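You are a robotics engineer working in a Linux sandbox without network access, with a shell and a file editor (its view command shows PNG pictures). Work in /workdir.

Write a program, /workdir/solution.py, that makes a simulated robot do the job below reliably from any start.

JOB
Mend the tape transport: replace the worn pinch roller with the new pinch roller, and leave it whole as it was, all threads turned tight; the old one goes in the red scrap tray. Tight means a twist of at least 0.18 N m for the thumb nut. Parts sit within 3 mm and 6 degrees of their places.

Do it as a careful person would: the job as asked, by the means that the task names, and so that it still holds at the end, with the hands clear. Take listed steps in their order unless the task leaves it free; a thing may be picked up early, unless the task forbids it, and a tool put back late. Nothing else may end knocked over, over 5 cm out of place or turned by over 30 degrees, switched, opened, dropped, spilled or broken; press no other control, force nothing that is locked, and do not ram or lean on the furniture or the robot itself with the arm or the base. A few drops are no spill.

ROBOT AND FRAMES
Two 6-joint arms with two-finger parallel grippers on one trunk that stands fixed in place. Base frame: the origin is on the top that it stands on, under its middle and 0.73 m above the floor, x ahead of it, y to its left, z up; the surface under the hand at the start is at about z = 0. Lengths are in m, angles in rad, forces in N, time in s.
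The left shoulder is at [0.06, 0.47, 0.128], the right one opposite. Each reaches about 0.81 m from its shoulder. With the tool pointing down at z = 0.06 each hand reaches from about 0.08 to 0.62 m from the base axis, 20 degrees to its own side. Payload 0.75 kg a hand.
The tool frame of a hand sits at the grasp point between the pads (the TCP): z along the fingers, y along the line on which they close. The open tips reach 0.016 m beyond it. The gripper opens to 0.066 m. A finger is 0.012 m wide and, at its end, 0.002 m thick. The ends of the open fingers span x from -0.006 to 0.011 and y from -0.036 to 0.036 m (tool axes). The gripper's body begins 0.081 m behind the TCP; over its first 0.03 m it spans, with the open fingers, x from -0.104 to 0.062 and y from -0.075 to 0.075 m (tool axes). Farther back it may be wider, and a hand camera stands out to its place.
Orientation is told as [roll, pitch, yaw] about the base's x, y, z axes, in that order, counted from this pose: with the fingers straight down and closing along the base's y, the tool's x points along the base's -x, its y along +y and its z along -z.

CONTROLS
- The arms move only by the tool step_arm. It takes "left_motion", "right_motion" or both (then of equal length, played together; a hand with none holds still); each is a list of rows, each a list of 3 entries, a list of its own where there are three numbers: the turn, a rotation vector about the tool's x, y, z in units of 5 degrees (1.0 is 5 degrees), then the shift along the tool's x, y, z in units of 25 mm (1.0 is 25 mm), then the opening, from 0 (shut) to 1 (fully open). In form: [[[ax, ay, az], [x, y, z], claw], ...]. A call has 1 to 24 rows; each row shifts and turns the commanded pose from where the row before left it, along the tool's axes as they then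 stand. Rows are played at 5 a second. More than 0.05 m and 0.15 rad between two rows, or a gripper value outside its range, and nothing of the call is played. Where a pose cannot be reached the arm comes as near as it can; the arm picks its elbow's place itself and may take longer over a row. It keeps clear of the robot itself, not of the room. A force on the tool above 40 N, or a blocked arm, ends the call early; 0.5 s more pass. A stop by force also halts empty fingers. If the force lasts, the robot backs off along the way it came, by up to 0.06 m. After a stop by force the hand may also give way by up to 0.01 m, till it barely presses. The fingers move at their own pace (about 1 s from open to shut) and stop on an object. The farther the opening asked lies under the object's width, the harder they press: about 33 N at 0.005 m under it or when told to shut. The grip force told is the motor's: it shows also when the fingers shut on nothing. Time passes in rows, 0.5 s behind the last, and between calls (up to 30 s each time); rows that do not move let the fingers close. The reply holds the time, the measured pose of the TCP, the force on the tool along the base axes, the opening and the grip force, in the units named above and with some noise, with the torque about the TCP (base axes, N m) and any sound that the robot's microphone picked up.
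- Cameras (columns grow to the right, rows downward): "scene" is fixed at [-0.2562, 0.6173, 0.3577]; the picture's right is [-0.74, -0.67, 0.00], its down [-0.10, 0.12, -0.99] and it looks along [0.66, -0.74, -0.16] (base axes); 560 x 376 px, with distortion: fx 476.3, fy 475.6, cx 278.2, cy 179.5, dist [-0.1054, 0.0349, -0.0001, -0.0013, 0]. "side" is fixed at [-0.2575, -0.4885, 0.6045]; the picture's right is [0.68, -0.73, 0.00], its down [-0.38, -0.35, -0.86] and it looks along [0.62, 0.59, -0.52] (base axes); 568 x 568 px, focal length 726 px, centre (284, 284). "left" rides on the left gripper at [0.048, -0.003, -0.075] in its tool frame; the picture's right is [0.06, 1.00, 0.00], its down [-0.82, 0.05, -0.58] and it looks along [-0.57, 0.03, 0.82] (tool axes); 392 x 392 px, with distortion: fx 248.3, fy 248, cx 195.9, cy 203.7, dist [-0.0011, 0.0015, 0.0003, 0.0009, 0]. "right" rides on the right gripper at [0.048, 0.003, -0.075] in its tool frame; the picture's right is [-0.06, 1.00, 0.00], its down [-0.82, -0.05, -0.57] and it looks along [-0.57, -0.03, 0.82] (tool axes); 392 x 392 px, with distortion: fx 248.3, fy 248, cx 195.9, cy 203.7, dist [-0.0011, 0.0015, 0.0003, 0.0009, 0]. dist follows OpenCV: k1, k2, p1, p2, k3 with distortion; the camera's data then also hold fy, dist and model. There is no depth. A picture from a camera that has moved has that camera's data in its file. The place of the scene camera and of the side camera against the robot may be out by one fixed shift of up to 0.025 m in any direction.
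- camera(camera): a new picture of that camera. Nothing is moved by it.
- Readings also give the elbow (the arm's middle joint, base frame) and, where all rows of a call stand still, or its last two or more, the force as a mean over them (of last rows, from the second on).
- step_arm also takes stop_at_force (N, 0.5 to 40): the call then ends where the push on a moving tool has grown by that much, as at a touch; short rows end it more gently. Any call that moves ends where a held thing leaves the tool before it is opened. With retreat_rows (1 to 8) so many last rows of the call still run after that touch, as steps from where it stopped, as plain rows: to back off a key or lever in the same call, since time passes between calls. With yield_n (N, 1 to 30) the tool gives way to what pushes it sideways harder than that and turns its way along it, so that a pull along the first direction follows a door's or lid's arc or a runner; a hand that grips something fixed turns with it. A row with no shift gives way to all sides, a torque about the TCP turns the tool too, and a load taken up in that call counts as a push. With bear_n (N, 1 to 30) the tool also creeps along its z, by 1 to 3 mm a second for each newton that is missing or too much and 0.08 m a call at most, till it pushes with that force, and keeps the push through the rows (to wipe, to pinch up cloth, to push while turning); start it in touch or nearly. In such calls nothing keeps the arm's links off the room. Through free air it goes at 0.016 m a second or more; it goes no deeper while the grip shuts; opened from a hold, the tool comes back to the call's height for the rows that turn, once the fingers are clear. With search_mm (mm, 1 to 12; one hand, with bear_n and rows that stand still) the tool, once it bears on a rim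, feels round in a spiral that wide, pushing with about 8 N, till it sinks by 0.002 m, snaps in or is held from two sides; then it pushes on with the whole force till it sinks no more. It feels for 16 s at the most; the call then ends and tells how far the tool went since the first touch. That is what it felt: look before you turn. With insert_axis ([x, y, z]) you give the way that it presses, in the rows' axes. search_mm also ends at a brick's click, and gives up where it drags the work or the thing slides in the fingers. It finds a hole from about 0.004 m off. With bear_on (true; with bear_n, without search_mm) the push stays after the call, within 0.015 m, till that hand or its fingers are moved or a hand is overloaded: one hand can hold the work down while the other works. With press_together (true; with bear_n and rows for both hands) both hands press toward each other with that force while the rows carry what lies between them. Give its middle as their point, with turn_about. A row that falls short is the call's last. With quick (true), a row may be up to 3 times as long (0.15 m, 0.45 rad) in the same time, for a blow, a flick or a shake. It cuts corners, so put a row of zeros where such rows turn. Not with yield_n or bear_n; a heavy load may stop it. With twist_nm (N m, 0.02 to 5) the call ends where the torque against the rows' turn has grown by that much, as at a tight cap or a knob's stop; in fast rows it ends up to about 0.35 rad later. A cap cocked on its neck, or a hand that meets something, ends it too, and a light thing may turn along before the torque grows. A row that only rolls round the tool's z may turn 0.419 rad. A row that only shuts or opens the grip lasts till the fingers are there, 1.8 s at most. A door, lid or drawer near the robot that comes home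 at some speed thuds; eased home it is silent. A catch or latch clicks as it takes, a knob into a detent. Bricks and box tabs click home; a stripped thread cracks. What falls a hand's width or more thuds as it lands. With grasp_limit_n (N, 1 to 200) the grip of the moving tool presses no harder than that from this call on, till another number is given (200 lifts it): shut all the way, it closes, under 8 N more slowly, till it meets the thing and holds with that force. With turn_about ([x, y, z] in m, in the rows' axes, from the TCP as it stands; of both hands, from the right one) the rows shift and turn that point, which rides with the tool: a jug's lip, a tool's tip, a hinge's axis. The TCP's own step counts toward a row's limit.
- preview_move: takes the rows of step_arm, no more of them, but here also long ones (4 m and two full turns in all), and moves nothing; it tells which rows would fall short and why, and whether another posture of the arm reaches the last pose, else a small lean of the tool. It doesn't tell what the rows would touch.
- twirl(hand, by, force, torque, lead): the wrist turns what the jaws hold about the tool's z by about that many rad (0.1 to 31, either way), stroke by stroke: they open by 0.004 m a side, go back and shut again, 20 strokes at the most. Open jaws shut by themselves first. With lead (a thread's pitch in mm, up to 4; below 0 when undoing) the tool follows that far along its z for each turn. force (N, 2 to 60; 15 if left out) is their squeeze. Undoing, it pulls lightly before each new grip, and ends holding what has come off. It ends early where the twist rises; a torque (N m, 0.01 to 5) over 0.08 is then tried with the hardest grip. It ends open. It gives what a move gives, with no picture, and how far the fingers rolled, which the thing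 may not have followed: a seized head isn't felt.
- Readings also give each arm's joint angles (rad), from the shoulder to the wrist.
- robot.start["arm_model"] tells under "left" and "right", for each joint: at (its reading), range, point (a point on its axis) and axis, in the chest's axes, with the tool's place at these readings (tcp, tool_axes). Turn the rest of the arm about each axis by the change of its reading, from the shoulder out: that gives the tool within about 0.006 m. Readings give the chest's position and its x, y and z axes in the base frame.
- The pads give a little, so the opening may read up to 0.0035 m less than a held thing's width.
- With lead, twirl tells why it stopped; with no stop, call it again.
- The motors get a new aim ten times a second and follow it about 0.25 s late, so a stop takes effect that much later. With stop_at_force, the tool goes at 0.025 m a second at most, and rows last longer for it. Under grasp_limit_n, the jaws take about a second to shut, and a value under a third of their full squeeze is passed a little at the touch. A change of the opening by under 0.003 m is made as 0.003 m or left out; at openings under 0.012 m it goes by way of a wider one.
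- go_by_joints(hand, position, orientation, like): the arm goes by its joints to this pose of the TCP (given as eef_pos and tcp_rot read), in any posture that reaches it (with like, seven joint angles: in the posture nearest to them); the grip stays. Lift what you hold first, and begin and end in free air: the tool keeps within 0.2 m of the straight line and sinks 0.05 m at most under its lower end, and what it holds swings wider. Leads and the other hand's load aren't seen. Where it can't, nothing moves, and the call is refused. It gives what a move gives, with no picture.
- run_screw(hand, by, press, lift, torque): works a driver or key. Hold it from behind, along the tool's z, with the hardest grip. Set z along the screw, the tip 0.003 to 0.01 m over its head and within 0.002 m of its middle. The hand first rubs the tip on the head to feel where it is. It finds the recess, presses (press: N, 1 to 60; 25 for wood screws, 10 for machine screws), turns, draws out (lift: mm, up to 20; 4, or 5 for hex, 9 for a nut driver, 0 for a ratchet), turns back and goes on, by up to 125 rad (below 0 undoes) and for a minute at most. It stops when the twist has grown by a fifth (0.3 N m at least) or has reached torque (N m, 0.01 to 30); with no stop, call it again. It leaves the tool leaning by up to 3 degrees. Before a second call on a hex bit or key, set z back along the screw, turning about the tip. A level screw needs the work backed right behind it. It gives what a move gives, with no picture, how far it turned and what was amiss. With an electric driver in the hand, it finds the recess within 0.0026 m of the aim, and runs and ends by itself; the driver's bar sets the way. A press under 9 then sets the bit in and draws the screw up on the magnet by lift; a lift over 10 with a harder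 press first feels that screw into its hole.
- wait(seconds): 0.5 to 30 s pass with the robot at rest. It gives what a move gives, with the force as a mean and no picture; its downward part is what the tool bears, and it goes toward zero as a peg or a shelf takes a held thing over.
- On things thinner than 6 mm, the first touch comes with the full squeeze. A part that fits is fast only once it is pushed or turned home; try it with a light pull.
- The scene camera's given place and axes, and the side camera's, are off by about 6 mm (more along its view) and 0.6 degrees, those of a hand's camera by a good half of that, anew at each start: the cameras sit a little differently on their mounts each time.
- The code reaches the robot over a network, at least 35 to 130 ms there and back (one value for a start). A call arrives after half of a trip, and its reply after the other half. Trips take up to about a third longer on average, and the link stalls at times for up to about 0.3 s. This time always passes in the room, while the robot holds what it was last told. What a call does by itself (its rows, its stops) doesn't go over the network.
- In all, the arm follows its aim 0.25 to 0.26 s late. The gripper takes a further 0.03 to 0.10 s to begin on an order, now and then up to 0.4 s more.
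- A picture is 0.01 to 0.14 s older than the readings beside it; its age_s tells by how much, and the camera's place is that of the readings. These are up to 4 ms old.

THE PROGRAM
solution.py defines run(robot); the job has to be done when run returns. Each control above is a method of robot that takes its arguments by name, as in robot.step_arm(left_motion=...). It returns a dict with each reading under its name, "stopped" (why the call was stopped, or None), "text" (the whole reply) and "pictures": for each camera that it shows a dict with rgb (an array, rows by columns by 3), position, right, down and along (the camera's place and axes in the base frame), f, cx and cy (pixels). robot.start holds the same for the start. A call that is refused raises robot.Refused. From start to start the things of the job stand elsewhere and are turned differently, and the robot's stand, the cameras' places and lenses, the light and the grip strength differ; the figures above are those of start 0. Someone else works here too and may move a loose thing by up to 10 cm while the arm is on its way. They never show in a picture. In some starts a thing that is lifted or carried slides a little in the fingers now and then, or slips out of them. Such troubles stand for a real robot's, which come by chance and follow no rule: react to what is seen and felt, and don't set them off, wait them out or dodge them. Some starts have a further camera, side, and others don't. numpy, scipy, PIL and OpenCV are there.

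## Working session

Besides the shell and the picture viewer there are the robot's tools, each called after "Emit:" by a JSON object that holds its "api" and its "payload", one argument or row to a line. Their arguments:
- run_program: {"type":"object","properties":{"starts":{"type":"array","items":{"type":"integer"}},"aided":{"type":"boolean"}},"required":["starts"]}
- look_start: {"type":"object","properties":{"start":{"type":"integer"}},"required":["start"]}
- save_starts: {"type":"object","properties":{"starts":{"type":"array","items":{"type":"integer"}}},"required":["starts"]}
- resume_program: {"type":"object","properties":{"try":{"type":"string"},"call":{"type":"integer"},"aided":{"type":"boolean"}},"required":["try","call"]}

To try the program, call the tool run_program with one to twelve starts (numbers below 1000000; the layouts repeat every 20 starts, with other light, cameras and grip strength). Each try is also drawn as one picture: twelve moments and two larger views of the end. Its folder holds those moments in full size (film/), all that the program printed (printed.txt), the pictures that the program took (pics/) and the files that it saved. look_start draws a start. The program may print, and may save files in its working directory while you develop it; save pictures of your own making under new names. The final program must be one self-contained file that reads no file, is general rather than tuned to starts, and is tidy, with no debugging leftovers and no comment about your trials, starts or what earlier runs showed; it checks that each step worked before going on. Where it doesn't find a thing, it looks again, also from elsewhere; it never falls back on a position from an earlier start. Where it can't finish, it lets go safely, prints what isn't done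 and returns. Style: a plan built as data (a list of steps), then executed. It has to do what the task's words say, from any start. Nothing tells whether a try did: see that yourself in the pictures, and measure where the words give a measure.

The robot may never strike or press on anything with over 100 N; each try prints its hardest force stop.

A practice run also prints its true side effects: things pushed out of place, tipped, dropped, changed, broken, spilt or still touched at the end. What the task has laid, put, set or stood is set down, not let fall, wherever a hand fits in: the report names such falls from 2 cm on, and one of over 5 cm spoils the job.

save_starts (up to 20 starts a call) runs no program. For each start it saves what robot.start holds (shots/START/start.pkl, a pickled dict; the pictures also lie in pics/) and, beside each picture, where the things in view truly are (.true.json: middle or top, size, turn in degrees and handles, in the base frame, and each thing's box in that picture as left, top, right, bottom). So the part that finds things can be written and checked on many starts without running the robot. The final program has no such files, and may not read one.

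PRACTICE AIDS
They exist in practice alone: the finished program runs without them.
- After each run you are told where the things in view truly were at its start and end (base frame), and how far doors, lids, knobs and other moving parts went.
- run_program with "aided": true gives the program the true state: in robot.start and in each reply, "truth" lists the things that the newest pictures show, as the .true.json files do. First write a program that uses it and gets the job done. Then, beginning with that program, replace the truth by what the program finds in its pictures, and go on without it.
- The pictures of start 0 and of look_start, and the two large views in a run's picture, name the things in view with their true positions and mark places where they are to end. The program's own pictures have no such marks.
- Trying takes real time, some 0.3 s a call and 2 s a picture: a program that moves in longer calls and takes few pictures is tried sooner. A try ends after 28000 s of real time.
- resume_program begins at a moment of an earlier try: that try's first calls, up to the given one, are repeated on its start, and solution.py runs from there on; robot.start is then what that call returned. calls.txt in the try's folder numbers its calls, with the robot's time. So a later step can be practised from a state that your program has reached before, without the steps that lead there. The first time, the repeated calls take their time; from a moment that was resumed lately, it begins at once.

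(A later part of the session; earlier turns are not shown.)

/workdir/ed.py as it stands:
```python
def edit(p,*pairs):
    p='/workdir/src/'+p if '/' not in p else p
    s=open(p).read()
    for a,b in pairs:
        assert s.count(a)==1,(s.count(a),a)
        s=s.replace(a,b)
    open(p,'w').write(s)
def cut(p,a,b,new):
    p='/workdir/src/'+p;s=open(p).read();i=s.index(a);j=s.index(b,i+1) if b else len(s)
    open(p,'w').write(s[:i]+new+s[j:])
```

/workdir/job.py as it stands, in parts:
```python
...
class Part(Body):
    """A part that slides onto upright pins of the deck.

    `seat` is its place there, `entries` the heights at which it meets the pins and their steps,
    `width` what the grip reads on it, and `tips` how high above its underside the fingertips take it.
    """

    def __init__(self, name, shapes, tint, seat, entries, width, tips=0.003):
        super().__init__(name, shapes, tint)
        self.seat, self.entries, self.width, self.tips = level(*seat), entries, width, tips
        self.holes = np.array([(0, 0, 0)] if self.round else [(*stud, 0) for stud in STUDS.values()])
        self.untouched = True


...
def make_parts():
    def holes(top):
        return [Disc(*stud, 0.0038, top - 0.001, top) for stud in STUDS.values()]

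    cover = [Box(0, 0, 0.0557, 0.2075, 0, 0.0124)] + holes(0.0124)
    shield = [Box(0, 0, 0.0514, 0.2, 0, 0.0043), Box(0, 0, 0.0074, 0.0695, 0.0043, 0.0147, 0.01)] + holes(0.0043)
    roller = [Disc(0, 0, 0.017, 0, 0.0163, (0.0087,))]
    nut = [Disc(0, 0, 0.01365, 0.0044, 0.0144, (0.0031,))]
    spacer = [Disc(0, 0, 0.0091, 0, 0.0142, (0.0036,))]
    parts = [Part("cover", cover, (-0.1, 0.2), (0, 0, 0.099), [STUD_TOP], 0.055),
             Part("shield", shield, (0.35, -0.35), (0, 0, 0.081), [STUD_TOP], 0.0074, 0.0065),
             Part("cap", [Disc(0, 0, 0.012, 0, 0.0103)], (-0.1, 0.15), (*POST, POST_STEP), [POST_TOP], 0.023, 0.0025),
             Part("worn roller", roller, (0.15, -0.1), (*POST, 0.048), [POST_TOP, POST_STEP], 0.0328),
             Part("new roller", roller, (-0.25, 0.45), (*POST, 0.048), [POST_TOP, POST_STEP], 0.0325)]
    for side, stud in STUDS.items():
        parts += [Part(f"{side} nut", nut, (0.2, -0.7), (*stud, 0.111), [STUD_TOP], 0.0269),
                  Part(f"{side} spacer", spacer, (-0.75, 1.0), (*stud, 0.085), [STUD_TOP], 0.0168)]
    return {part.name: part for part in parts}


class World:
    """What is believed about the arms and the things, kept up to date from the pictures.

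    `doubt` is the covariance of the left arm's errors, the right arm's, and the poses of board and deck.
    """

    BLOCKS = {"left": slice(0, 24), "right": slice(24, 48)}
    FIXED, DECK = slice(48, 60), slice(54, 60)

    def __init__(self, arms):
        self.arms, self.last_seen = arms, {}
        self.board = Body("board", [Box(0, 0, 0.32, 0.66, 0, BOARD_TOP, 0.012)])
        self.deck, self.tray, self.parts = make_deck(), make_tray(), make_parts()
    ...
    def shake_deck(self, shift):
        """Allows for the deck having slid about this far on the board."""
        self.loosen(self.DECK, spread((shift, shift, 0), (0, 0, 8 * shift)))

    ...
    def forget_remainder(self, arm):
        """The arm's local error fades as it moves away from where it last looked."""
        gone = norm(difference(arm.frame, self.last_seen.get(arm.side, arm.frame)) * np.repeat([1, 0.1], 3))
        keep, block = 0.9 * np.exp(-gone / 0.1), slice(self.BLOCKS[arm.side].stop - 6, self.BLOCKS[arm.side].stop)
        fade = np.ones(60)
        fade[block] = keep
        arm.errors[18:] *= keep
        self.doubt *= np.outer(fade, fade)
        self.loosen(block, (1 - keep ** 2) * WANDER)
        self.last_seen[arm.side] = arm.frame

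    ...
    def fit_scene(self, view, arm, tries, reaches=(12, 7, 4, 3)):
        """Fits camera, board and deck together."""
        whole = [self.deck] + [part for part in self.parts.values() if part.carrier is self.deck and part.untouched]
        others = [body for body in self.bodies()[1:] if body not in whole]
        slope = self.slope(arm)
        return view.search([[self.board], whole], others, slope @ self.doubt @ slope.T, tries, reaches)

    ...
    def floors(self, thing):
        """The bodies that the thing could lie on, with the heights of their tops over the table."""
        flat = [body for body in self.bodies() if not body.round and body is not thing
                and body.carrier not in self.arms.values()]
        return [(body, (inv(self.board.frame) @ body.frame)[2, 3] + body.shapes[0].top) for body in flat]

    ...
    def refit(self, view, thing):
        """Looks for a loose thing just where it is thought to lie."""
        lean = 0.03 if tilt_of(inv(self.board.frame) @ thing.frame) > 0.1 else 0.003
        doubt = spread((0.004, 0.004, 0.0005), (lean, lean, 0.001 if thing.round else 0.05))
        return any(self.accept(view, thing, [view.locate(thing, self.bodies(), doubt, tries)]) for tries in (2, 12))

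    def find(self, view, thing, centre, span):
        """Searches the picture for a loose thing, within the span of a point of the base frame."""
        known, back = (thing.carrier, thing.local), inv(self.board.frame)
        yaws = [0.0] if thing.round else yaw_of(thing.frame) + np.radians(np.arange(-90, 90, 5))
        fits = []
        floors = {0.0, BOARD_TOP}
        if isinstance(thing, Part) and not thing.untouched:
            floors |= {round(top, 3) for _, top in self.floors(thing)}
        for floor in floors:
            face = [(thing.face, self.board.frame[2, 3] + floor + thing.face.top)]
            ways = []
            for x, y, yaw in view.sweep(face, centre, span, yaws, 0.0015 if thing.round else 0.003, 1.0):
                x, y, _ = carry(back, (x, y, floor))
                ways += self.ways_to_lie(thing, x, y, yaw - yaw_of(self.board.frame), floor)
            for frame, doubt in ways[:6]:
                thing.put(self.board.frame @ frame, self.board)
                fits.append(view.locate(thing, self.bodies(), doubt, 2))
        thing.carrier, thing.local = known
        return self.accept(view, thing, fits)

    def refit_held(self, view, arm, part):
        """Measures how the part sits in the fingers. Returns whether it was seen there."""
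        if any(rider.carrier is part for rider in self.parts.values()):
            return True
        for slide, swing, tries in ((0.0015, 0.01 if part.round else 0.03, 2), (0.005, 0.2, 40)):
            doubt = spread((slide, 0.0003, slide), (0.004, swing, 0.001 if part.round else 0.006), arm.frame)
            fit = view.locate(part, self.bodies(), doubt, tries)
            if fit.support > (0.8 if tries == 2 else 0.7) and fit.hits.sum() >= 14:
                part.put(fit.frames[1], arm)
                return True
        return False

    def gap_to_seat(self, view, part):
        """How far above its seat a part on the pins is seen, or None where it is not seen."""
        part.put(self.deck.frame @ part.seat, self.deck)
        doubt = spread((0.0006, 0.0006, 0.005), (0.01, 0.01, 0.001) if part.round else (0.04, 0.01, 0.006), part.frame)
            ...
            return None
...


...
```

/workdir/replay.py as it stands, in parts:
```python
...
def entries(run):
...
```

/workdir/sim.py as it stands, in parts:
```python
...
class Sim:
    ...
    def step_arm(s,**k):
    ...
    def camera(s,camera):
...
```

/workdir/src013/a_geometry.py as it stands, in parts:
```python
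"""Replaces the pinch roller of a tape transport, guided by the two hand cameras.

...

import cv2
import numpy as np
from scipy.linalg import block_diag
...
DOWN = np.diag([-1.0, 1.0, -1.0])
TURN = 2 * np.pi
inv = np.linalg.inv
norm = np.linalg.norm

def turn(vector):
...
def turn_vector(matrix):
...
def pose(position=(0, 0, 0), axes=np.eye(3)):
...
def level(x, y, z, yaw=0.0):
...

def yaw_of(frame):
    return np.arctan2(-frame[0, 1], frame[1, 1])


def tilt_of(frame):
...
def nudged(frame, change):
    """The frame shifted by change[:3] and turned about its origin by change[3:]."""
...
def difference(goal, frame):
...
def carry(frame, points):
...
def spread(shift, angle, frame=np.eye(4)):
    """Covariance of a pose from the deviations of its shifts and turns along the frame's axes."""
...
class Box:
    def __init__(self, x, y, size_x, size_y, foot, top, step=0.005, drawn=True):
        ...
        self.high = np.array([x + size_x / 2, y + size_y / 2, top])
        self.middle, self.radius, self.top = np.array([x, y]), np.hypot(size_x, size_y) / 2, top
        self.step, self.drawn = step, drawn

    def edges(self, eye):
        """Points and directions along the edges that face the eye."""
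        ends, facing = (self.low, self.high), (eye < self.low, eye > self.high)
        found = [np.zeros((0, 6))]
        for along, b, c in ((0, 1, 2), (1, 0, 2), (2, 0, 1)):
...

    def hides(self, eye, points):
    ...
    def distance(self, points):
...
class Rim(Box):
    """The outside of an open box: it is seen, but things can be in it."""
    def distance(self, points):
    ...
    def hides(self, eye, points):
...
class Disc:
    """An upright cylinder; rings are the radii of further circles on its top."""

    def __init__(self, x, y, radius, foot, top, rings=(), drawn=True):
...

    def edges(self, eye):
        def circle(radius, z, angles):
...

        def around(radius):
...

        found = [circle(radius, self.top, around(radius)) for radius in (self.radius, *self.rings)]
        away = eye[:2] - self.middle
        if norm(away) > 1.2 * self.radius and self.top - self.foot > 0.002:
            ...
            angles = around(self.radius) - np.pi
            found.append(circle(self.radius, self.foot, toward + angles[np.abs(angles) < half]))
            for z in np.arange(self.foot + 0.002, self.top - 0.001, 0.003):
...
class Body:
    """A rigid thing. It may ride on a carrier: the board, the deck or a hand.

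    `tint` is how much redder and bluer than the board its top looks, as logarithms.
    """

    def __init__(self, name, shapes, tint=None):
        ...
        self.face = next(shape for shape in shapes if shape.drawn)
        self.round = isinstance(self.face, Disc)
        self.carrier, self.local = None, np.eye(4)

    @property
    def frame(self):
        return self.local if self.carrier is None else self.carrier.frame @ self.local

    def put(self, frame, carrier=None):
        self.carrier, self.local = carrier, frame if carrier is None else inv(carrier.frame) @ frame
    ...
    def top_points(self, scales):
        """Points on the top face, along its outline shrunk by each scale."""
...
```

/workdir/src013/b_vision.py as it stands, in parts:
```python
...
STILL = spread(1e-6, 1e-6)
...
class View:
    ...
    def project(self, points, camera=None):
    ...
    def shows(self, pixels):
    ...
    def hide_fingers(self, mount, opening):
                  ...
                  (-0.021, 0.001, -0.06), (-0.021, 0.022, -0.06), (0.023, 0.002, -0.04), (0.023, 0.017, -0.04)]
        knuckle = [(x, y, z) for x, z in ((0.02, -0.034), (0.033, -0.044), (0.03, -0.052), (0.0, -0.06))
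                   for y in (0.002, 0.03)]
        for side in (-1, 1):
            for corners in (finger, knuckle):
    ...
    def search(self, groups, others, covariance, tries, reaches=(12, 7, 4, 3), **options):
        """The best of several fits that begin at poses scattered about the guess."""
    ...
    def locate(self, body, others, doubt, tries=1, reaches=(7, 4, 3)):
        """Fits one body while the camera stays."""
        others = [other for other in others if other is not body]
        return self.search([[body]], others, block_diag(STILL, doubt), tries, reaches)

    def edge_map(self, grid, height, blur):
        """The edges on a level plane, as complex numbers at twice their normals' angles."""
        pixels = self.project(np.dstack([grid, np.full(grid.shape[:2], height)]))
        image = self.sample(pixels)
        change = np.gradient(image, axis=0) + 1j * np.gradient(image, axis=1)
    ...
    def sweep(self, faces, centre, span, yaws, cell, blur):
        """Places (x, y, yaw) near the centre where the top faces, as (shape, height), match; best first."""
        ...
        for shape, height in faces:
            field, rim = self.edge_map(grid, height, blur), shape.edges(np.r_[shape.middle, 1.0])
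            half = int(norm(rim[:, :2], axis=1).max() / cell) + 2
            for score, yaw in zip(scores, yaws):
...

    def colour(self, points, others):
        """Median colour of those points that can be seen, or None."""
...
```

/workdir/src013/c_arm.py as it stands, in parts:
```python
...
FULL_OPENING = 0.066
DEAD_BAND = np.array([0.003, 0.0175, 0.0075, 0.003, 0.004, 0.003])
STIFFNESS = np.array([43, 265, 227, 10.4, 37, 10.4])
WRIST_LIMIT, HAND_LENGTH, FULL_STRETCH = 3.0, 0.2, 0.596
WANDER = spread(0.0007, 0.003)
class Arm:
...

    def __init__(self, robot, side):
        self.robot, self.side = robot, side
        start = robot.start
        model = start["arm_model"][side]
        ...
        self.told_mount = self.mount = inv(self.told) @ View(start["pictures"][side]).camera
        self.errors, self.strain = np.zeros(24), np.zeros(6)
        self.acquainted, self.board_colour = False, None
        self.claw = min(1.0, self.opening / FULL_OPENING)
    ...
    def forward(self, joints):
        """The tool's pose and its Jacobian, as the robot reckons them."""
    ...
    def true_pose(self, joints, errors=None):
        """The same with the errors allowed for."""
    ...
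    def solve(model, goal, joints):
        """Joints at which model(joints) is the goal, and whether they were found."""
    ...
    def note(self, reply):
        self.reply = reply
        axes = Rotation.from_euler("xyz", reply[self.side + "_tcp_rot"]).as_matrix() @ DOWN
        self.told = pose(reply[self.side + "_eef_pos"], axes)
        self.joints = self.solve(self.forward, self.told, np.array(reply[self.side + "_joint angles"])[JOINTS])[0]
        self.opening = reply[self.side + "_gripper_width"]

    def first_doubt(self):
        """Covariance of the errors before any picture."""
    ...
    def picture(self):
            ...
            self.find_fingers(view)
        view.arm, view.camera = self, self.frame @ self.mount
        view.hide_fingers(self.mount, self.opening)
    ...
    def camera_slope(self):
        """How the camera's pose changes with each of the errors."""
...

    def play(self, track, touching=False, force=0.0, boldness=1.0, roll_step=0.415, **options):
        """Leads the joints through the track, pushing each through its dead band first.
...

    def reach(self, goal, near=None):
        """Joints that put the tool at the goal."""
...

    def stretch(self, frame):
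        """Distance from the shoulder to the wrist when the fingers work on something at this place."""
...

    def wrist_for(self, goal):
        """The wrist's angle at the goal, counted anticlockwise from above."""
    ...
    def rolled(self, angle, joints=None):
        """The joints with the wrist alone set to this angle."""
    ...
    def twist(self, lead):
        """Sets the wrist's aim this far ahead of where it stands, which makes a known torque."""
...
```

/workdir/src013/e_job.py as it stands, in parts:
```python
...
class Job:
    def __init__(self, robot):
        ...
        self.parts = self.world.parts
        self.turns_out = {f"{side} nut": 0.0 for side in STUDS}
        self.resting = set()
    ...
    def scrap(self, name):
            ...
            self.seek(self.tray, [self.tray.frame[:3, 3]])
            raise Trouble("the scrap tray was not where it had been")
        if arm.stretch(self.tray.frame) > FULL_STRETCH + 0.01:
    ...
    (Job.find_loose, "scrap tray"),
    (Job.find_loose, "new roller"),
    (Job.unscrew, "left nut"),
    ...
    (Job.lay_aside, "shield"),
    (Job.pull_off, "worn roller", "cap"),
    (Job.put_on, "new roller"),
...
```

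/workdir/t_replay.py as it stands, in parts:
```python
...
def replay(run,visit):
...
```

View /workdir/v/a.png

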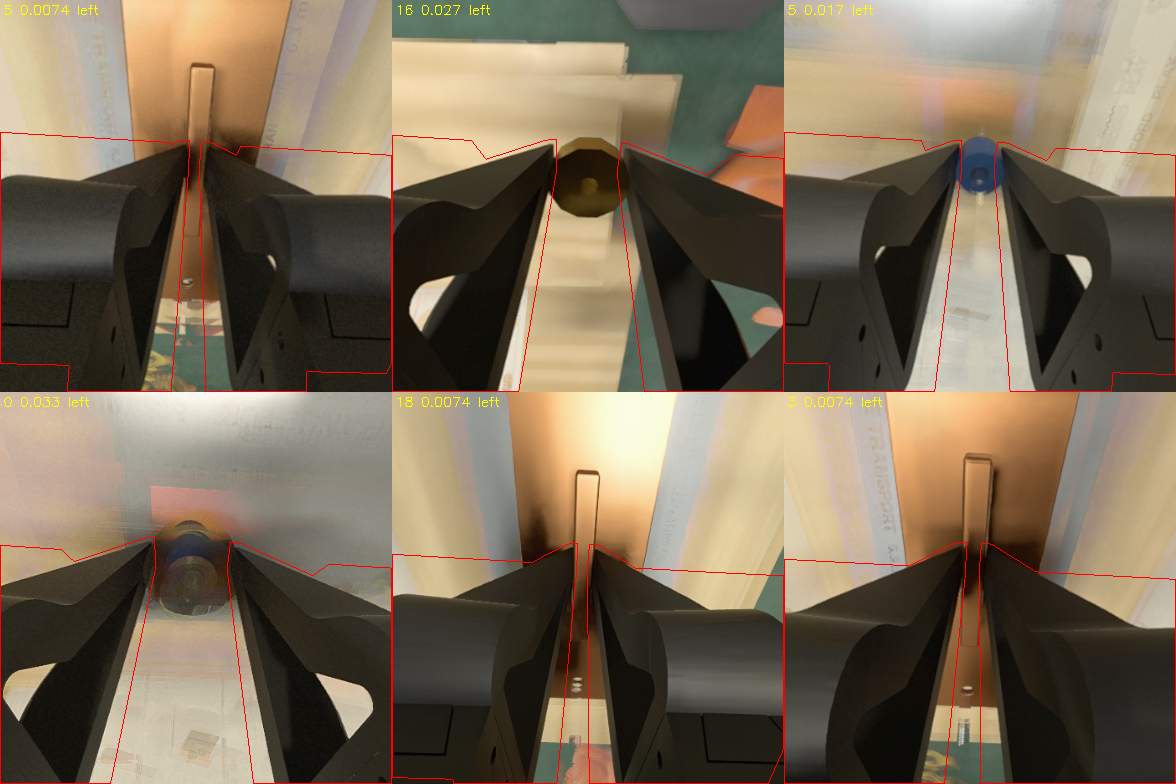

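```bash
cd /workdir; cat > /tmp/e1.py <<'E'
import sys;sys.path.insert(0,'/workdir')
from ed import *
edit('a_geometry.py',
('''def yaw_of(frame):''','''def pitched(angle):
    return pose(axes=turn((0, angle, 0)))


def yaw_of(frame):'''),
('''        """Points and directions along the edges that face the eye."""
        ends, facing = (self.low, self.high), (eye < self.low, eye > self.high)
''','''        """Points and directions along the edges that face the eye. A side seen edge-on does not count."""
        margin = np.array([1, 1, 0]) * 0.014 * (eye[2] - self.top) ** 2 / (self.top - self.low[2])
        ends, facing = (self.low, self.high), (eye < self.low - margin, eye > self.high + margin)
'''),
('''    """An upright cylinder; rings are the radii of further circles on its top."""''','''    """An upright cylinder; rings are the radii of further circles on its ends."""'''),
('''        found = [circle(radius, self.top, around(radius)) for radius in (self.radius, *self.rings)]
''','''        near, far = (self.top, self.foot) if eye[2] > self.foot else (self.foot, self.top)
        found = [circle(radius, near, around(radius)) for radius in (self.radius, *self.rings)]
'''),
('''            found.append(circle(self.radius, self.foot, toward''','''            found.append(circle(self.radius, far, toward'''),
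)
edit('b_vision.py',
('''        knuckle = [(x, y, z) for x, z in ((0.02, -0.034), (0.033, -0.044), (0.03, -0.052), (0.0, -0.06))
                   for y in (0.002, 0.03)]
''','''        knuckle = [(x, y, z) for x, z in ((0.02, -0.034), (0.033, -0.044), (0.03, -0.052), (0.0, -0.06))
                   for y in (0.002, 0.03)] + [(-0.015, 0.05, -0.068)]
'''),
('''    def edge_map(self, grid, height, blur):
        """The edges on a level plane, as complex numbers at twice their normals' angles."""
        pixels = self.project(np.dstack([grid, np.full(grid.shape[:2], height)]))
''','''    def edge_map(self, pixels, blur):
        """The edges on a grid of pixels, as complex numbers at twice their normals' angles."""
'''),
('''            field, rim = self.edge_map(grid, height, blur), shape.edges(np.r_[shape.middle, 1.0])
''','''            field = self.edge_map(self.project(np.dstack([grid, np.full(grid.shape[:2], height)])), blur)
            rim = shape.edges(np.r_[shape.middle, 1.0])
'''),
('''    def colour(self, points, others):''','''    def scan(self, body, frames, span):
        """Shifts each pose on the level, within the span, to where the body's outline matches. Best first."""
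        eye, size = self.camera[:3, 3], self.free.shape[::-1]
        field = self.edge_map(np.dstack(np.indices(size)), 1.2)
        axis = np.arange(-span, span, 0.002)
        shifts = np.stack(np.meshgrid(axis, axis, 0.0), -1).reshape(-1, 3)
        found = []
        for frame in frames:
            edges = body.edges(eye, frame)
            edges = edges[~body.hides(eye, edges[:, :3], frame)]
            points = edges[:, :3]
            ways = (self.project(points + 1e-5 * edges[:, 3:]) - self.project(points)) @ (1, 1j)
            u, v = np.clip(self.project(points + shifts[:, None]).round(), 0, np.subtract(size, 1)).astype(int).T
            scores = (-np.exp(-2j * np.angle(ways)) @ field[u, v]).real / np.sqrt(len(points))
            found.append((scores.max(), nudged(frame, np.r_[shifts[scores.argmax()], 0, 0, 0])))
        return [frame for score, frame in sorted(found, key=lambda pair: -pair[0]) if score > 0]

    def colour(self, points, others):'''),
)
edit('c_arm.py',
('''DEAD_BAND = np.array([0.003, 0.0175, 0.0075, 0.003, 0.004, 0.003])
''','''DEAD_BAND = np.array([0.003, 0.0155, 0.0077, 0.003, 0.005, 0.003])
SHOULDER = np.eye(6)[1]
'''),
('''    def __init__(self, robot, side):
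        self.robot, self.side = robot, side
''','''    def __init__(self, robot, side, sounds):
        self.robot, self.side, self.sounds = robot, side, sounds
'''),
('''        self.errors, self.strain = np.zeros(24), np.zeros(6)
''','''        self.errors, self.strain = np.zeros(24), -self.slack(self.joints)[0]
'''),
('''    @property
    def frame(self):
        return self.true_pose(self.joints)[0]
''','''    def slack(self, joints):
        """How far the joints' aims have to lead them against gravity, and how much farther to move them."""
        out = norm(self.forward(joints)[0][:2, 3] - self.pivots[1, :2]) - 0.33
        return -0.06 * out * SHOULDER, DEAD_BAND + 0.028 * out * SHOULDER

    @property
    def frame(self):
        return self.true_pose(self.joints)[0]

    @property
    def wrist(self):
        return -self.roll_sense * self.joints[5]
'''),
('''        self.reply = reply
''','''        text = reply.get("text", "")
        self.hindrance = reply.get("stopped") or ("out of reach" if "out of reach" in text else "")
        self.sounds += [line for line in text.splitlines() if "heard" in line]
'''),
('''        self.opening = reply[self.side + "_gripper_width"]
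''','''        self.opening, self.torque = reply[self.side + "_gripper_width"], reply[self.side + "_torque"][2]
'''),
)
cut('c_arm.py','    def play(self','    def reach(self','''    def send(self, rows, **options):
        """Plays the rows. Returns whether nothing hindered them."""
        for first in range(0, len(rows), 24):
            self.note(self.robot.step_arm(**{self.side + "_motion": rows[first:first + 24]}, **options))
            if self.hindrance:
                self.strain = -self.slack(self.joints)[0]
                return False
        return True

    def play(self, track, touching=False, force=0.0, boldness=1.0, **options):
        """Leads the joints through the track, pushing each through its dead band first.

        The track holds joint angles, and plain numbers where the opening is to change. With a force the
        hand also bears up (or down, below zero) on its way. Returns whether it was played to its end.
        """
        began = last = self.joints
        sag, band = self.slack(last)
        asked, rows = self.forward(last + sag + self.strain)[0], []
        strain, moving = np.clip(self.strain, -band, band), np.zeros(6)
        bend = self.true_pose(self.joints)[1][2] * force / STIFFNESS * (0, 1, 1, 0, 0, 0)
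        for entry in [last] * bool(norm(strain - self.strain) > 0.003 and not force) + list(track):
            if np.isscalar(entry):
                self.claw = float(np.clip(entry / FULL_OPENING, 0, 1))
                rows.append([[0, 0, 0], [0, 0, 0], self.claw])
                continue
            way = entry - last
            if way[5] and not way[:5].any():
                shift, angle = np.zeros(3), np.array([0, 0, way[5] * self.roll_sense])
                goal, parts = asked @ pose(axes=turn(angle)), abs(way[5]) / 0.415
            else:
                (sag, band), push = self.slack(entry), np.clip(np.abs(way) / 0.001, 0, 1)
                strain = strain + boldness * push * (np.sign(way) * band - strain)
                moving = np.where(push > 0.5, np.sign(way), moving)
                goal = self.forward(entry + sag + strain + bend)[0]
                step = inv(asked) @ goal
                shift, angle = step[:3, 3], turn_vector(step[:3, :3])
                parts = max(norm(shift) / 0.049, norm(angle) / 0.148, np.abs(way[1:3]).max() / 0.075)
            parts = max(1, int(np.ceil(parts)))
            rows += [[(np.degrees(angle / parts) / 5).tolist(),
                      (turn(-angle * i / parts) @ shift / parts / 0.025).tolist(), self.claw] for i in range(parts)]
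            asked, last = goal, entry
        if not self.send(rows, **options):
            return False
        sag, band = self.slack(self.joints)
        self.strain = self.solve(self.forward, asked, last)[0] - self.joints - sag
        if not touching:
            slid = (np.abs(self.joints - began) > 0.002) & (moving != 0)
            self.strain = np.where(slid, moving * band, np.clip(self.strain, -band, band))
        return True

''')
cut('c_arm.py','    def stretch(self','    def wrist_for(self','''    def can_take(self, goal):
        """Whether the joints have room for this pose."""
        if abs(self.wrist_for(goal)) > WRIST_LIMIT - 0.2:
            return False
        if tilt_of(goal) < 0.2:
            return True
        joints, reached = self.solve(self.true_pose, goal, self.joints)
        low, high = self.limits[:5].T
        return reached and joints[4] > 0.35 and np.all((joints[:5] > low + 0.1) & (joints[:5] < high - 0.1))

    def stretch(self, frame):
        """Distance from the shoulder to the wrist when the fingers work on something at this place."""
        return norm(frame[:3, 3] + (0, 0, HAND_LENGTH + 0.035) - self.pivots[1])

    def drawn_in(self, goal):
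        """The goal, moved level toward the shoulder as far as it lies out of reach."""
        offset = goal[:3, 3] - HAND_LENGTH * goal[:3, 2] - self.pivots[1]
        share = np.sqrt(max(FULL_STRETCH ** 2 - offset[2] ** 2, 0.01)) / norm(offset[:2])
        return nudged(goal, np.r_[offset[:2] * min(0, share - 1), np.zeros(4)])

''')
cut('c_arm.py','    @property\n    def wrist(self):\n        return -self.roll_sense * self.joints[5]\n\n    def twist','','''    def twist(self, angle):
        """Turns the wrist's aim clockwise by a small angle, on top of what it bears already."""
        before = self.joints[5]
        if self.send([[[0, 0, np.degrees(angle) / 5], [0, 0, 0], self.claw], [[0, 0, 0], [0, 0, 0], self.claw]]):
            self.strain[5] += self.roll_sense * angle - (self.joints[5] - before)

''')
E
python3 /tmp/e1.py; python3 - <<'E'
import pickle,numpy as np
s=pickle.load(open('/workdir/shots/0/start.pkl','rb'))
print(np.round(s['arm_model']['left']['range'],2).tolist(), s.keys())
E
grep -h -i "heard" runs/013_start0/log.txt; python3 - <<'E'
import sys;sys.path.insert(0,'/workdir')
import replay
E=replay.entries('013_start0')
print(E[382][2]['text'])
E
```

```text
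[[-3.05, 3.05], [-1.82, 1.22], [0.0, 0.0], [0.03, 3.11], [-3.05, 3.05], [-1.83, 2.2], [-3.05, 3.05]] dict_keys(['stopped', 'text', 't', 'left_eef_pos', 'left_tcp_rot', 'left_contact_force', 'left_torque', 'left_gripper_width', 'left_grip_force', 'left_joint angles', 'left_elbow', 'right_eef_pos', 'right_tcp_rot', 'right_contact_force', 'right_torque', 'right_gripper_width', 'right_grip_force', 'right_joint angles', 'right_elbow', 'chest position', 'chest axes', 'pictures', 'arm_model'])
c262 t396   !! heard: pop
c382 t532    !! heard: snap stopped in row 3 (left hand): the force on the tool passed its limit at 40 N (the readings are from after the stop); the commanded pose is now the measured one
t: 532.3
left_eef_pos: [0.3254, 0.069, 0.0938]
left_tcp_rot: [0.0, 0.051, -0.035]
left_contact_force: [3.8, -4.9, 1.0]
left_mean force: [4.52, -7.51, 32.79]
left_torque: [0.03, 0.15, -0.03]
left_gripper_width: 0.0
left_grip_force: 0.0
left_joint angles: [0.969, 0.496, 0.0, 1.311, 0.042, 1.367, 0.925]
left_elbow: [0.171, 0.309, 0.363]
right_eef_pos: [0.263, -0.3329, 0.2439]
right_tcp_rot: [0.037, 0.019, 0.004]
right_contact_force: [1.0, 1.6, 0.1]
right_mean force: [1.03, 0.18, -0.17]
right_torque: [0.02, 0.0, 0.01]
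right_gripper_width: 0.0659
right_grip_force: 0.1
right_joint angles: [0.56, -0.379, 0.0, 1.901, 0.042, 1.618, 0.559]
right_elbow: [0.0131, -0.4992, 0.4288]
left joints allow a turn about the tool's z of: [3.84, -2.094]
chest position: [-0.0001, 0.0001, 0.1279]
chest axes: [[1.0, 0.0, 0.0], [0.0, 1.0, 0.0], [0.0, 0.0, 1.0]]
heard: snap
stops so far: 1, the hardest at 40 N
stopped in row 3 (left hand): the force on the tool passed its limit at 40 N (the readings are from after the stop); the commanded pose is now the measured one
```

```bash
cd /workdir; cat > /tmp/e2.py <<'E'
import sys;sys.path.insert(0,'/workdir')
from ed import *
edit('c_arm.py',
('''        joints, reached = self.solve(self.true_pose, goal, self.joints)
        low, high = self.limits[:5].T
        return reached and joints[4] > 0.35 and np.all((joints[:5] > low + 0.1) & (joints[:5] < high - 0.1))
''','''        joints, reached = self.solve(self.true_pose, goal, self.rolled(self.wrist_for(goal)))
        room = np.minimum(joints - self.limits[:, 0], self.limits[:, 1] - joints)
        return reached and joints[4] > 0.35 and room.min() > 0.2
'''))
edit('a_geometry.py',
('''TURN = 2 * np.pi
''','''TURN = 2 * np.pi
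AROUND = np.radians(np.arange(-180, 180, 15))
'''),
('''        self.middle, self.radius, self.top = np.array([x, y]), np.hypot(size_x, size_y) / 2, top
        self.step, self.drawn = step, drawn
''','''        self.middle, self.radius = np.array([x, y]), np.hypot(size_x, size_y) / 2
        self.foot, self.top, self.step, self.drawn = foot, top, step, drawn
'''),
('(self.top - self.low[2])','(self.top - self.foot)'),
('''    `tint` is how much redder and bluer than the board its top looks, as logarithms.
''','''    `tint` is how much redder and bluer than the board its top looks, as logarithms.
    It is `astray` while it has not been seen from close by since it fell or was moved.
'''),
('''        self.round = isinstance(self.face, Disc)
        self.carrier, self.local = None, np.eye(4)
''','''        self.round = isinstance(self.face, Disc)
        self.centre = np.array([0, 0, (self.face.foot + self.face.top) / 2])
        self.carrier, self.local = None, np.eye(4)
        self.untouched, self.astray = True, False
'''),
)
E
python3 /tmp/e2.py
cat > src/d_world.py <<'E'
# ---------------------------------------------------------------- the things

BOARD_TOP, DECK_TOP, STUD_TOP, POST_STEP, POST_TOP, TRAY_FLOOR = 0.009, 0.045, 0.122, 0.065, 0.071, 0.004
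STUDS = {"left": (0.0, 0.082), "right": (0.0, -0.082)}
POST = (-0.014, -0.028)
ROLLER_HEIGHT = 0.0163
WIDE = (20, 12, 7, 4, 3)


class Part(Body):
    """A part that slides onto upright pins of the deck.

    `seat` is its place there, `entries` the heights at which it meets the pins and their steps,
    `width` what the grip reads on it, and `tips` how high above its underside the fingertips take it.
    """

    def __init__(self, name, shapes, tint, seat, entries, width, tips=0.003):
        super().__init__(name, shapes, tint)
        self.seat, self.entries, self.width, self.tips = level(*seat), entries, width, tips
        self.holes = np.array([(0, 0, 0)] if self.round else [(*stud, 0) for stud in STUDS.values()])
        self.turns_out = 0.0

    def lying(self, quarters, yaw=0.0):
        """Its pose on a floor at the origin, tipped over by so many quarter turns."""
        height = (self.centre[2], self.radius, self.height - self.centre[2])[abs(quarters)]
        return level(0, 0, height, yaw) @ pitched(quarters * np.pi / 2) @ pose(-self.centre)

    def attitudes(self):
        """The poses in which it may be found on a floor. A plain ring is the same either way up."""
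        if self.untouched or not self.astray:
            return [self.lying(0)]
        if len(self.shapes) == 1:
            return [self.lying(0)] + [self.lying(1, yaw) for yaw in AROUND[AROUND < 0]]
        return [self.lying(0), self.lying(2)] + [self.lying(1, yaw) for yaw in AROUND]


def make_deck():
    shapes = [Box(0, 0, 0.1493, 0.239, 0.011, 0.0447, 0.006),
              Box(0.015, 0.030, 0.016, 0.058, DECK_TOP, 0.060, drawn=False),
              Disc(0.009, POST[1], 0.003, DECK_TOP, 0.072, drawn=False),
              Disc(*POST, 0.004, DECK_TOP, POST_STEP, drawn=False),
              Disc(*POST, 0.0025, POST_STEP, POST_TOP, drawn=False)]
    for side in (-1, 1):
        shapes += [Disc(0.0527, side * 0.085, 0.0181, DECK_TOP, 0.0505),
                   Disc(0.0527, side * 0.085, 0.004, 0.0505, 0.063, drawn=False),
                   Disc(0.065, side * 0.110, 0.0032, DECK_TOP, 0.046),
                   Disc(-0.065, side * 0.110, 0.0032, DECK_TOP, 0.046)]
    for stud in STUDS.values():
        shapes += [Disc(*stud, 0.0107, DECK_TOP, 0.052),
                   Disc(*stud, 0.007, 0.052, 0.076, drawn=False),
                   Disc(*stud, 0.011, 0.076, 0.081),
                   Disc(*stud, 0.003, 0.081, STUD_TOP)]
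    return Body("tape transport", shapes)


def make_tray():
    walls = [Box(side * 0.039, 0, 0.003, 0.081, 0, 0.021, drawn=False) for side in (-1, 1)]
    walls += [Box(0, side * 0.039, 0.081, 0.003, 0, 0.021, drawn=False) for side in (-1, 1)]
    floor = Box(0, 0, 0.08, 0.08, 0, TRAY_FLOOR, drawn=False)
    return Body("scrap tray", [floor, Rim(0, 0, 0.082, 0.082, 0.001, 0.0215, 0.004)] + walls, (0.68, 0.24))


def make_parts():
    def holes(top):
        return [Disc(*stud, 0.0038, top - 0.001, top) for stud in STUDS.values()]

    cover = [Box(0, 0, 0.0557, 0.2075, 0, 0.0124)] + holes(0.0124)
    shield = [Box(0, 0, 0.0514, 0.2, 0, 0.0043), Box(0, 0, 0.0074, 0.0695, 0.0043, 0.0147, 0.01)] + holes(0.0043)
    cap = [Disc(0, 0, 0.012, 0, 0.0093), Disc(0, 0, 0.0105, 0.0093, 0.011)]
    roller = [Disc(0, 0, 0.017, 0, ROLLER_HEIGHT, (0.0087,))]
    nut = [Disc(0, 0, 0.01365, 0.0044, 0.0144, (0.0031,)), Disc(0, 0, 0.007, 0, 0.0044)]
    spacer = [Disc(0, 0, 0.0091, 0, 0.0142, (0.0036,))]
    parts = [Part("cover", cover, (-0.1, 0.21), (0, 0, 0.099), [STUD_TOP], 0.055),
             Part("shield", shield, (0.33, -0.27), (0, 0, 0.081), [STUD_TOP], 0.0074, 0.0065),
             Part("cap", cap, (-0.05, 0.08), (*POST, POST_STEP), [POST_TOP], 0.023, 0.0025),
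             Part("worn roller", roller, (0.09, -0.04), (*POST, 0.048), [POST_TOP, POST_STEP], 0.0328),
             Part("new roller", roller, (-0.08, 0.24), (*POST, 0.048), [POST_TOP, POST_STEP], 0.0325)]
    for side, stud in STUDS.items():
        parts += [Part(f"{side} nut", nut, (0.27, -0.65), (*stud, 0.111), [STUD_TOP], 0.0269),
                  Part(f"{side} spacer", spacer, (-0.79, 0.95), (*stud, 0.085), [STUD_TOP], 0.0168)]
    return {part.name: part for part in parts}


class World:
    """What is believed about the arms and the things, kept up to date from the pictures.

    `doubt` is the covariance of the left arm's errors, the right arm's, and the poses of board and deck.
    """

    BLOCKS = {"left": slice(0, 24), "right": slice(24, 48)}
    REMAINDERS = {"left": slice(18, 24), "right": slice(42, 48)}
    FIXED, DECK = slice(48, 60), slice(54, 60)

    def __init__(self, arms):
        self.arms, self.last_seen = arms, {}
        self.board = Body("board", [Box(0, 0, 0.32, 0.66, 0, BOARD_TOP, 0.012)])
        self.deck, self.tray, self.parts = make_deck(), make_tray(), make_parts()
        for part in self.parts.values():
            if part.name != "new roller":
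                part.carrier, part.local = self.deck, part.seat
        feet = [Disc(*arm.pivots[0, :2], 0.11, 0, 0.2) for arm in arms.values()]
        self.fixtures = [Body("table and robot", [Box(0, 0, 3, 3, -0.1, 0), Disc(0, 0, 0.07, 0, 0.5), *feet]),
                         Body("leaflet", [Box(0.28, 0, 0.21, 0.44, 0, 0.27)])]
        self.fixtures[1].carrier = self.board
        self.doubt = block_diag(*[arm.first_doubt() for arm in arms.values()], np.zeros((12, 12)))

    def bodies(self, but=None):
        things = [thing for thing in (self.tray, *self.parts.values()) if thing.carrier is not None]
        return [self.board, self.deck] + [thing for thing in things if not thing.astray and thing is not but]

    def held_by(self, arm):
        return next((part for part in self.parts.values() if part.carrier is arm), None)

    def loosen(self, block, doubt):
        self.doubt[block, block] += doubt

    def shake_deck(self, shift):
        """Allows for the deck having slid about this far on the board."""
        self.loosen(self.DECK, spread((shift, shift, 0), (0, 0, 8 * shift)))

    # the camera against board and deck

    def forget_remainder(self, arm):
        """The arm's local error fades as it moves away from where it last looked."""
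        gone = norm(difference(arm.frame, self.last_seen.get(arm.side, arm.frame)) * np.repeat([1, 0.1], 3))
        keep, fade = 0.9 * np.exp(-gone / 0.1), np.ones(60)
        fade[self.REMAINDERS[arm.side]] = keep
        arm.errors[18:] *= keep
        self.doubt *= np.outer(fade, fade)
        self.loosen(self.REMAINDERS[arm.side], (1 - keep ** 2) * WANDER)
        self.last_seen[arm.side] = arm.frame

    def slope(self, arm):
        slope = np.zeros((18, 60))
        slope[:6, self.BLOCKS[arm.side]], slope[6:, self.FIXED] = arm.camera_slope(), np.eye(12)
        return slope

    def fit_scene(self, view, arm, tries, reaches=WIDE[1:]):
        """Fits camera, board and deck together."""
        whole = [self.deck] + [part for part in self.parts.values() if part.carrier is self.deck and part.untouched]
        others = [body for body in self.bodies()[1:] if body not in whole]
        slope = self.slope(arm)
        return view.search([[self.board], whole], others, slope @ self.doubt @ slope.T, tries, reaches)

    @staticmethod
    def misses_deck(fit):
        on_deck = fit.hits[fit.owners == 2]
        return len(on_deck) >= 30 and on_deck.mean() <= 0.6

    def convincing(self, fit):
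        return fit.hits.sum() >= 20 and fit.support > 0.6 and not self.misses_deck(fit)

    def learn(self, view, arm, fit):
        slope = self.slope(arm)
        before = slope @ self.doubt @ slope.T
        gain = self.doubt @ slope.T @ inv(before)
        self.doubt = self.doubt - gain @ (before - fit.covariance) @ gain.T
        self.doubt = (self.doubt + self.doubt.T) / 2
        for _ in range(3):
            now = arm.frame @ arm.mount, self.board.frame, self.deck.frame
            change = gain @ np.concatenate([difference(*pair) for pair in zip(fit.frames, now)])
            for side, block in self.BLOCKS.items():
                self.arms[side].errors += change[block]
            for body, shift in zip((self.board, self.deck), change[self.FIXED].reshape(2, 6)):
                body.put(nudged(body.frame, shift))
        view.camera = arm.frame @ arm.mount

    def look(self, arm):
        """Takes a picture and learns from it. The view is `puzzling` if the deck is not where it should be."""
        self.forget_remainder(arm)
        self.shake_deck(0.0002)
        view = arm.picture()
        fit = self.fit_scene(view, arm, 1 if arm.acquainted else 20)
        if not self.convincing(fit) and len(fit.hits) >= 30:
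            doubt = self.doubt.copy()
            self.shake_deck(0.006)
            self.loosen(self.REMAINDERS[arm.side], 9 * WANDER)
            wider = self.fit_scene(view, arm, 20, WIDE)
            if self.convincing(wider):
                fit = wider
            else:
                self.doubt = doubt
        view.puzzling = self.misses_deck(fit)
        if self.convincing(fit):
            self.learn(view, arm, fit)
            arm.acquainted = True
        points = carry(self.board.frame, self.board.top_points((0.3, 0.5, 0.7, 0.9)))
        colour = view.colour(points, self.bodies()[1:])
        arm.board_colour = view.board_colour = arm.board_colour if colour is None else colour
        return view

    def find_deck(self, view, arm, with_board):
        """Searches a whole picture for the deck, alone or in the middle of its board. Returns whether it is there."""
        movers, faces = [self.deck], [(self.deck.face, DECK_TOP)]
        if with_board:
            cover = self.parts["cover"]
            movers.append(self.board)
            faces += [(self.board.face, BOARD_TOP), (cover.face, cover.seat[2, 3] + cover.height)]
            together = np.kron(np.ones((2, 2)), spread((0.015, 0.015, 0.001), (0.002, 0.002, 0.06)))
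            apart = block_diag(STILL, spread((0.001, 0.001, 1e-4), (0.001, 0.001, 0.005)))
            self.doubt[self.FIXED, self.FIXED] = together + apart
        else:
            self.shake_deck(0.006)
        known, fits = self.deck.frame, []
        for x, y, yaw in view.sweep(faces, (0.35, 0), 0.5, np.radians(np.arange(-60, 61, 5)), 0.004, 1.5)[:6]:
            for body in movers:
                body.put(level(x, y, known[2, 3], yaw))
            fits.append((self.fit_scene(view, arm, 4, WIDE), self.deck.frame))
        fit, frame = max(fits, key=lambda pair: pair[0].merit, default=(None, None))
        found = fit is not None and fit.support > 0.7 and fit.hits[fit.owners == 2].sum() >= 100
        for body in movers:
            body.put(frame if found else known)
        if found:
            self.learn(view, arm, fit)
        return found

    # single things

    def floors(self, thing):
        """The bodies that the thing could lie on, with the heights of their tops over the table."""
        flat = [body for body in self.bodies(thing) if not body.round and body.carrier not in self.arms.values()]
        return [(body, (inv(self.board.frame) @ body.frame)[2, 3] + body.shapes[0].top) for body in flat]

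    def floor_under(self, thing, point):
        """Height over the table of what the thing would lie on at this point."""
        def is_over(body):
            return np.all(np.abs(carry(inv(body.frame), point)[:2]) < body.shapes[0].high[:2])

        return max([top for body, top in self.floors(thing) if is_over(body)], default=0.0)

    def is_on_pins(self, thing, frame):
        if thing is self.tray:
            return False
        local = inv(self.deck.frame @ thing.seat) @ frame
        return local[2, 2] > 0.95 and np.abs(carry(local, thing.holes) - thing.holes)[:, :2].max() < 0.003

    def seat_doubt(self, part):
        turns = (0.01, 0.01, 0.001) if part.round else (0.04, 0.01, 0.006)
        return spread((0.0006, 0.0006, 0.005), turns, self.deck.frame)

    def guesses(self, view, thing, centre, span, floor, perch):
        """Poses at which the picture's edges suggest the thing, this far above a floor of that height."""
        height = self.board.frame[2, 3] + floor + perch
        if not thing.round:
            yaws = yaw_of(thing.frame) + np.radians(np.arange(-90, 90, 5))
            places = view.sweep([(thing.face, height + thing.face.top)], centre, span, yaws, 0.003, 1.0)
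            return [level(x, y, height, yaw) for x, y, yaw in places]
        steps = np.arange(0.02 - span, span, 0.04)
        corners = np.array([(x, y, 0) for x in (-0.02, 0.02) for y in (-0.02, 0.02)])
        tiles = [np.array([centre[0] + x, centre[1] + y, height]) for x in steps for y in steps]
        tiles = [tile for tile in tiles if view.shows(view.project(tile + corners)).any()
                 and any(abs(self.floor_under(thing, point) - floor) < 0.002 for point in tile + corners)]
        return view.scan(thing, [pose(tile) @ attitude for tile in tiles for attitude in thing.attitudes()], 0.021)

    def ways_to_lie(self, thing, frame, floor):
        """The poses, each with its doubt, in which a thing seen like this can rest at that level."""
        centre, ways = carry(frame, thing.centre), []
        swing = 0.001 if thing.round and tilt_of(frame) < 0.1 else 0.08
        if abs(self.floor_under(thing, centre) - floor) < 0.002:
            ways.append((frame, spread((0.004, 0.004, 0.0006), (0.004, 0.004, swing))))
        place = carry(inv(self.board.frame), centre)[:2]
        beyond = np.abs(place) - self.board.face.high[:2]
        if thing.round and tilt_of(frame) < 0.1 and floor == BOARD_TOP and -0.008 < beyond.max() < thing.radius:
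            outward = self.board.frame[:3, :2] @ (np.sign(place) * (beyond == beyond.max()))
            hinge, lean = np.cross((0, 0, 1), outward), np.arcsin(min(0.8, BOARD_TOP / (1.3 * thing.radius)))
            leaning = nudged(frame @ pose(thing.centre), np.r_[0, 0, -0.002, hinge * lean]) @ pose(-thing.centre)
            ways.append((leaning, spread((0.004, 0.004, 0.0015), 0.1 * np.abs(hinge) + (0.03, 0.03, 0.001))))
        return ways

    def could_be(self, view, thing, frame):
        """Whether there is room for the thing at this pose, and the colour there is the thing's."""
        others = self.bodies(thing)
        inside = carry(frame, thing.top_points((0, 0.3, 0.6)) * (1, 1, 0) + thing.centre)
        if any(body.distance(inside).min() < -0.001 for body in others[2 * self.is_on_pins(thing, frame):]):
            return False
        colour = view.colour(carry(frame, thing.top_points((0.7, 0.85))), others)
        if colour is None or view.board_colour is None:
            return colour is not None
        ratio = np.log((colour + 3) / (view.board_colour + 3))
        return norm(ratio[[0, 2]] - ratio[1] - thing.tint) < 0.55

    def accept(self, view, thing, fits, support):
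        """Takes over the best of the fits that show the thing. Returns whether there is one."""
        for fit in sorted(fits, key=lambda fit: -fit.merit):
            frame = fit.frames[1]
            if fit.support > support and fit.hits.sum() >= 38 * support and self.could_be(view, thing, frame):
                thing.put(frame, self.deck if self.is_on_pins(thing, frame) else self.board)
                return True
        return False

    def refit(self, view, thing):
        """Looks for a loose thing just where it is thought to lie."""
        tilt = tilt_of(inv(self.board.frame) @ thing.frame)
        lean = 0.03 if 0.1 < tilt < 1.45 else 0.003
        doubt = spread((0.004, 0.004, 0.0005), (lean, lean, 0.001 if thing.round and tilt < 1 else 0.05))
        return any(self.accept(view, thing, [view.locate(thing, self.bodies(thing), doubt, tries)], support)
                   for tries, support in ((2, 0.72), (12, 0.52)))

    def find(self, view, thing, centre, span):
        """Searches the picture for a loose thing, within the span of a point of the base frame."""
        floors, perches, ways = {0.0, BOARD_TOP}, [0.0] + [ROLLER_HEIGHT] * (thing.name == "cap"), []
        fallen = thing.astray and not thing.untouched
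        if not thing.untouched:
            floors |= {round(top, 3) for _, top in self.floors(thing)}
            ways.append((self.deck.frame @ thing.seat, self.seat_doubt(thing)))
        for floor, perch in product(floors, perches):
            guesses = self.guesses(view, thing, centre, span, floor, perch)[:150]
            found = (way for guess in guesses for way in self.ways_to_lie(thing, guess, floor))
            found = list(islice((way for way in found if self.could_be(view, thing, way[0])), 12 if fallen else 6))
            ways += found + [(frame, doubt + spread(0.3 * thing.radius ** 0.8 / 2.5, 0.15))
                             for frame, doubt in found[:2 * fallen]]
        known, fits = thing.local, []
        for frame, doubt in ways:
            thing.put(frame, thing.carrier)
            fits.append(view.locate(thing, self.bodies(thing), doubt, 3))
        thing.local = known
        return self.accept(view, thing, fits, 0.72)

    def refit_held(self, view, arm, part):
        """Measures how the part sits in the fingers. Returns whether it was seen there."""
        for slide, swing, tries, support in ((0.0015, 0.01 if part.round else 0.03, 2, 0.8), (0.005, 0.2, 40, 0.7)):
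            doubt = spread((slide, 0.0003, slide), (0.004, swing, 0.001 if part.round else 0.006), arm.frame)
            fit = view.locate(part, self.bodies(part), doubt, tries)
            if fit.support > support and fit.hits.sum() >= 14:
                part.put(fit.frames[1], arm)
                return True
        return False

    def gap_to_seat(self, view, part):
        """How far above its seat a part on the pins is seen, or None where it is not seen."""
        part.carrier, part.local = self.deck, part.seat
        fit = view.locate(part, self.bodies(part), self.seat_doubt(part), 12)
        if fit.support < 0.7 or fit.hits.sum() < 14:
            return None
        return carry(inv(part.frame) @ fit.frames[1], part.holes)[:, 2].max()

E
python3 - <<'E'
import sys;sys.path.insert(0,'/workdir')
from ed import *
edit('a_geometry.py',('import cv2\n','from itertools import islice, product\n\nimport cv2\n'))
edit('b_vision.py',('''        others = [other for other in others if other is not body]
''',''))
edit('c_arm.py',('view.arm, view.camera = self, self.frame @ self.mount','view.camera = self.frame @ self.mount'))
edit('d_world.py',('spread(0.3 * thing.radius ** 0.8 / 2.5, 0.15)','spread(0.003 if thing.round else 0.012, 0.15)'))
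E
```

```text
(no output)
```

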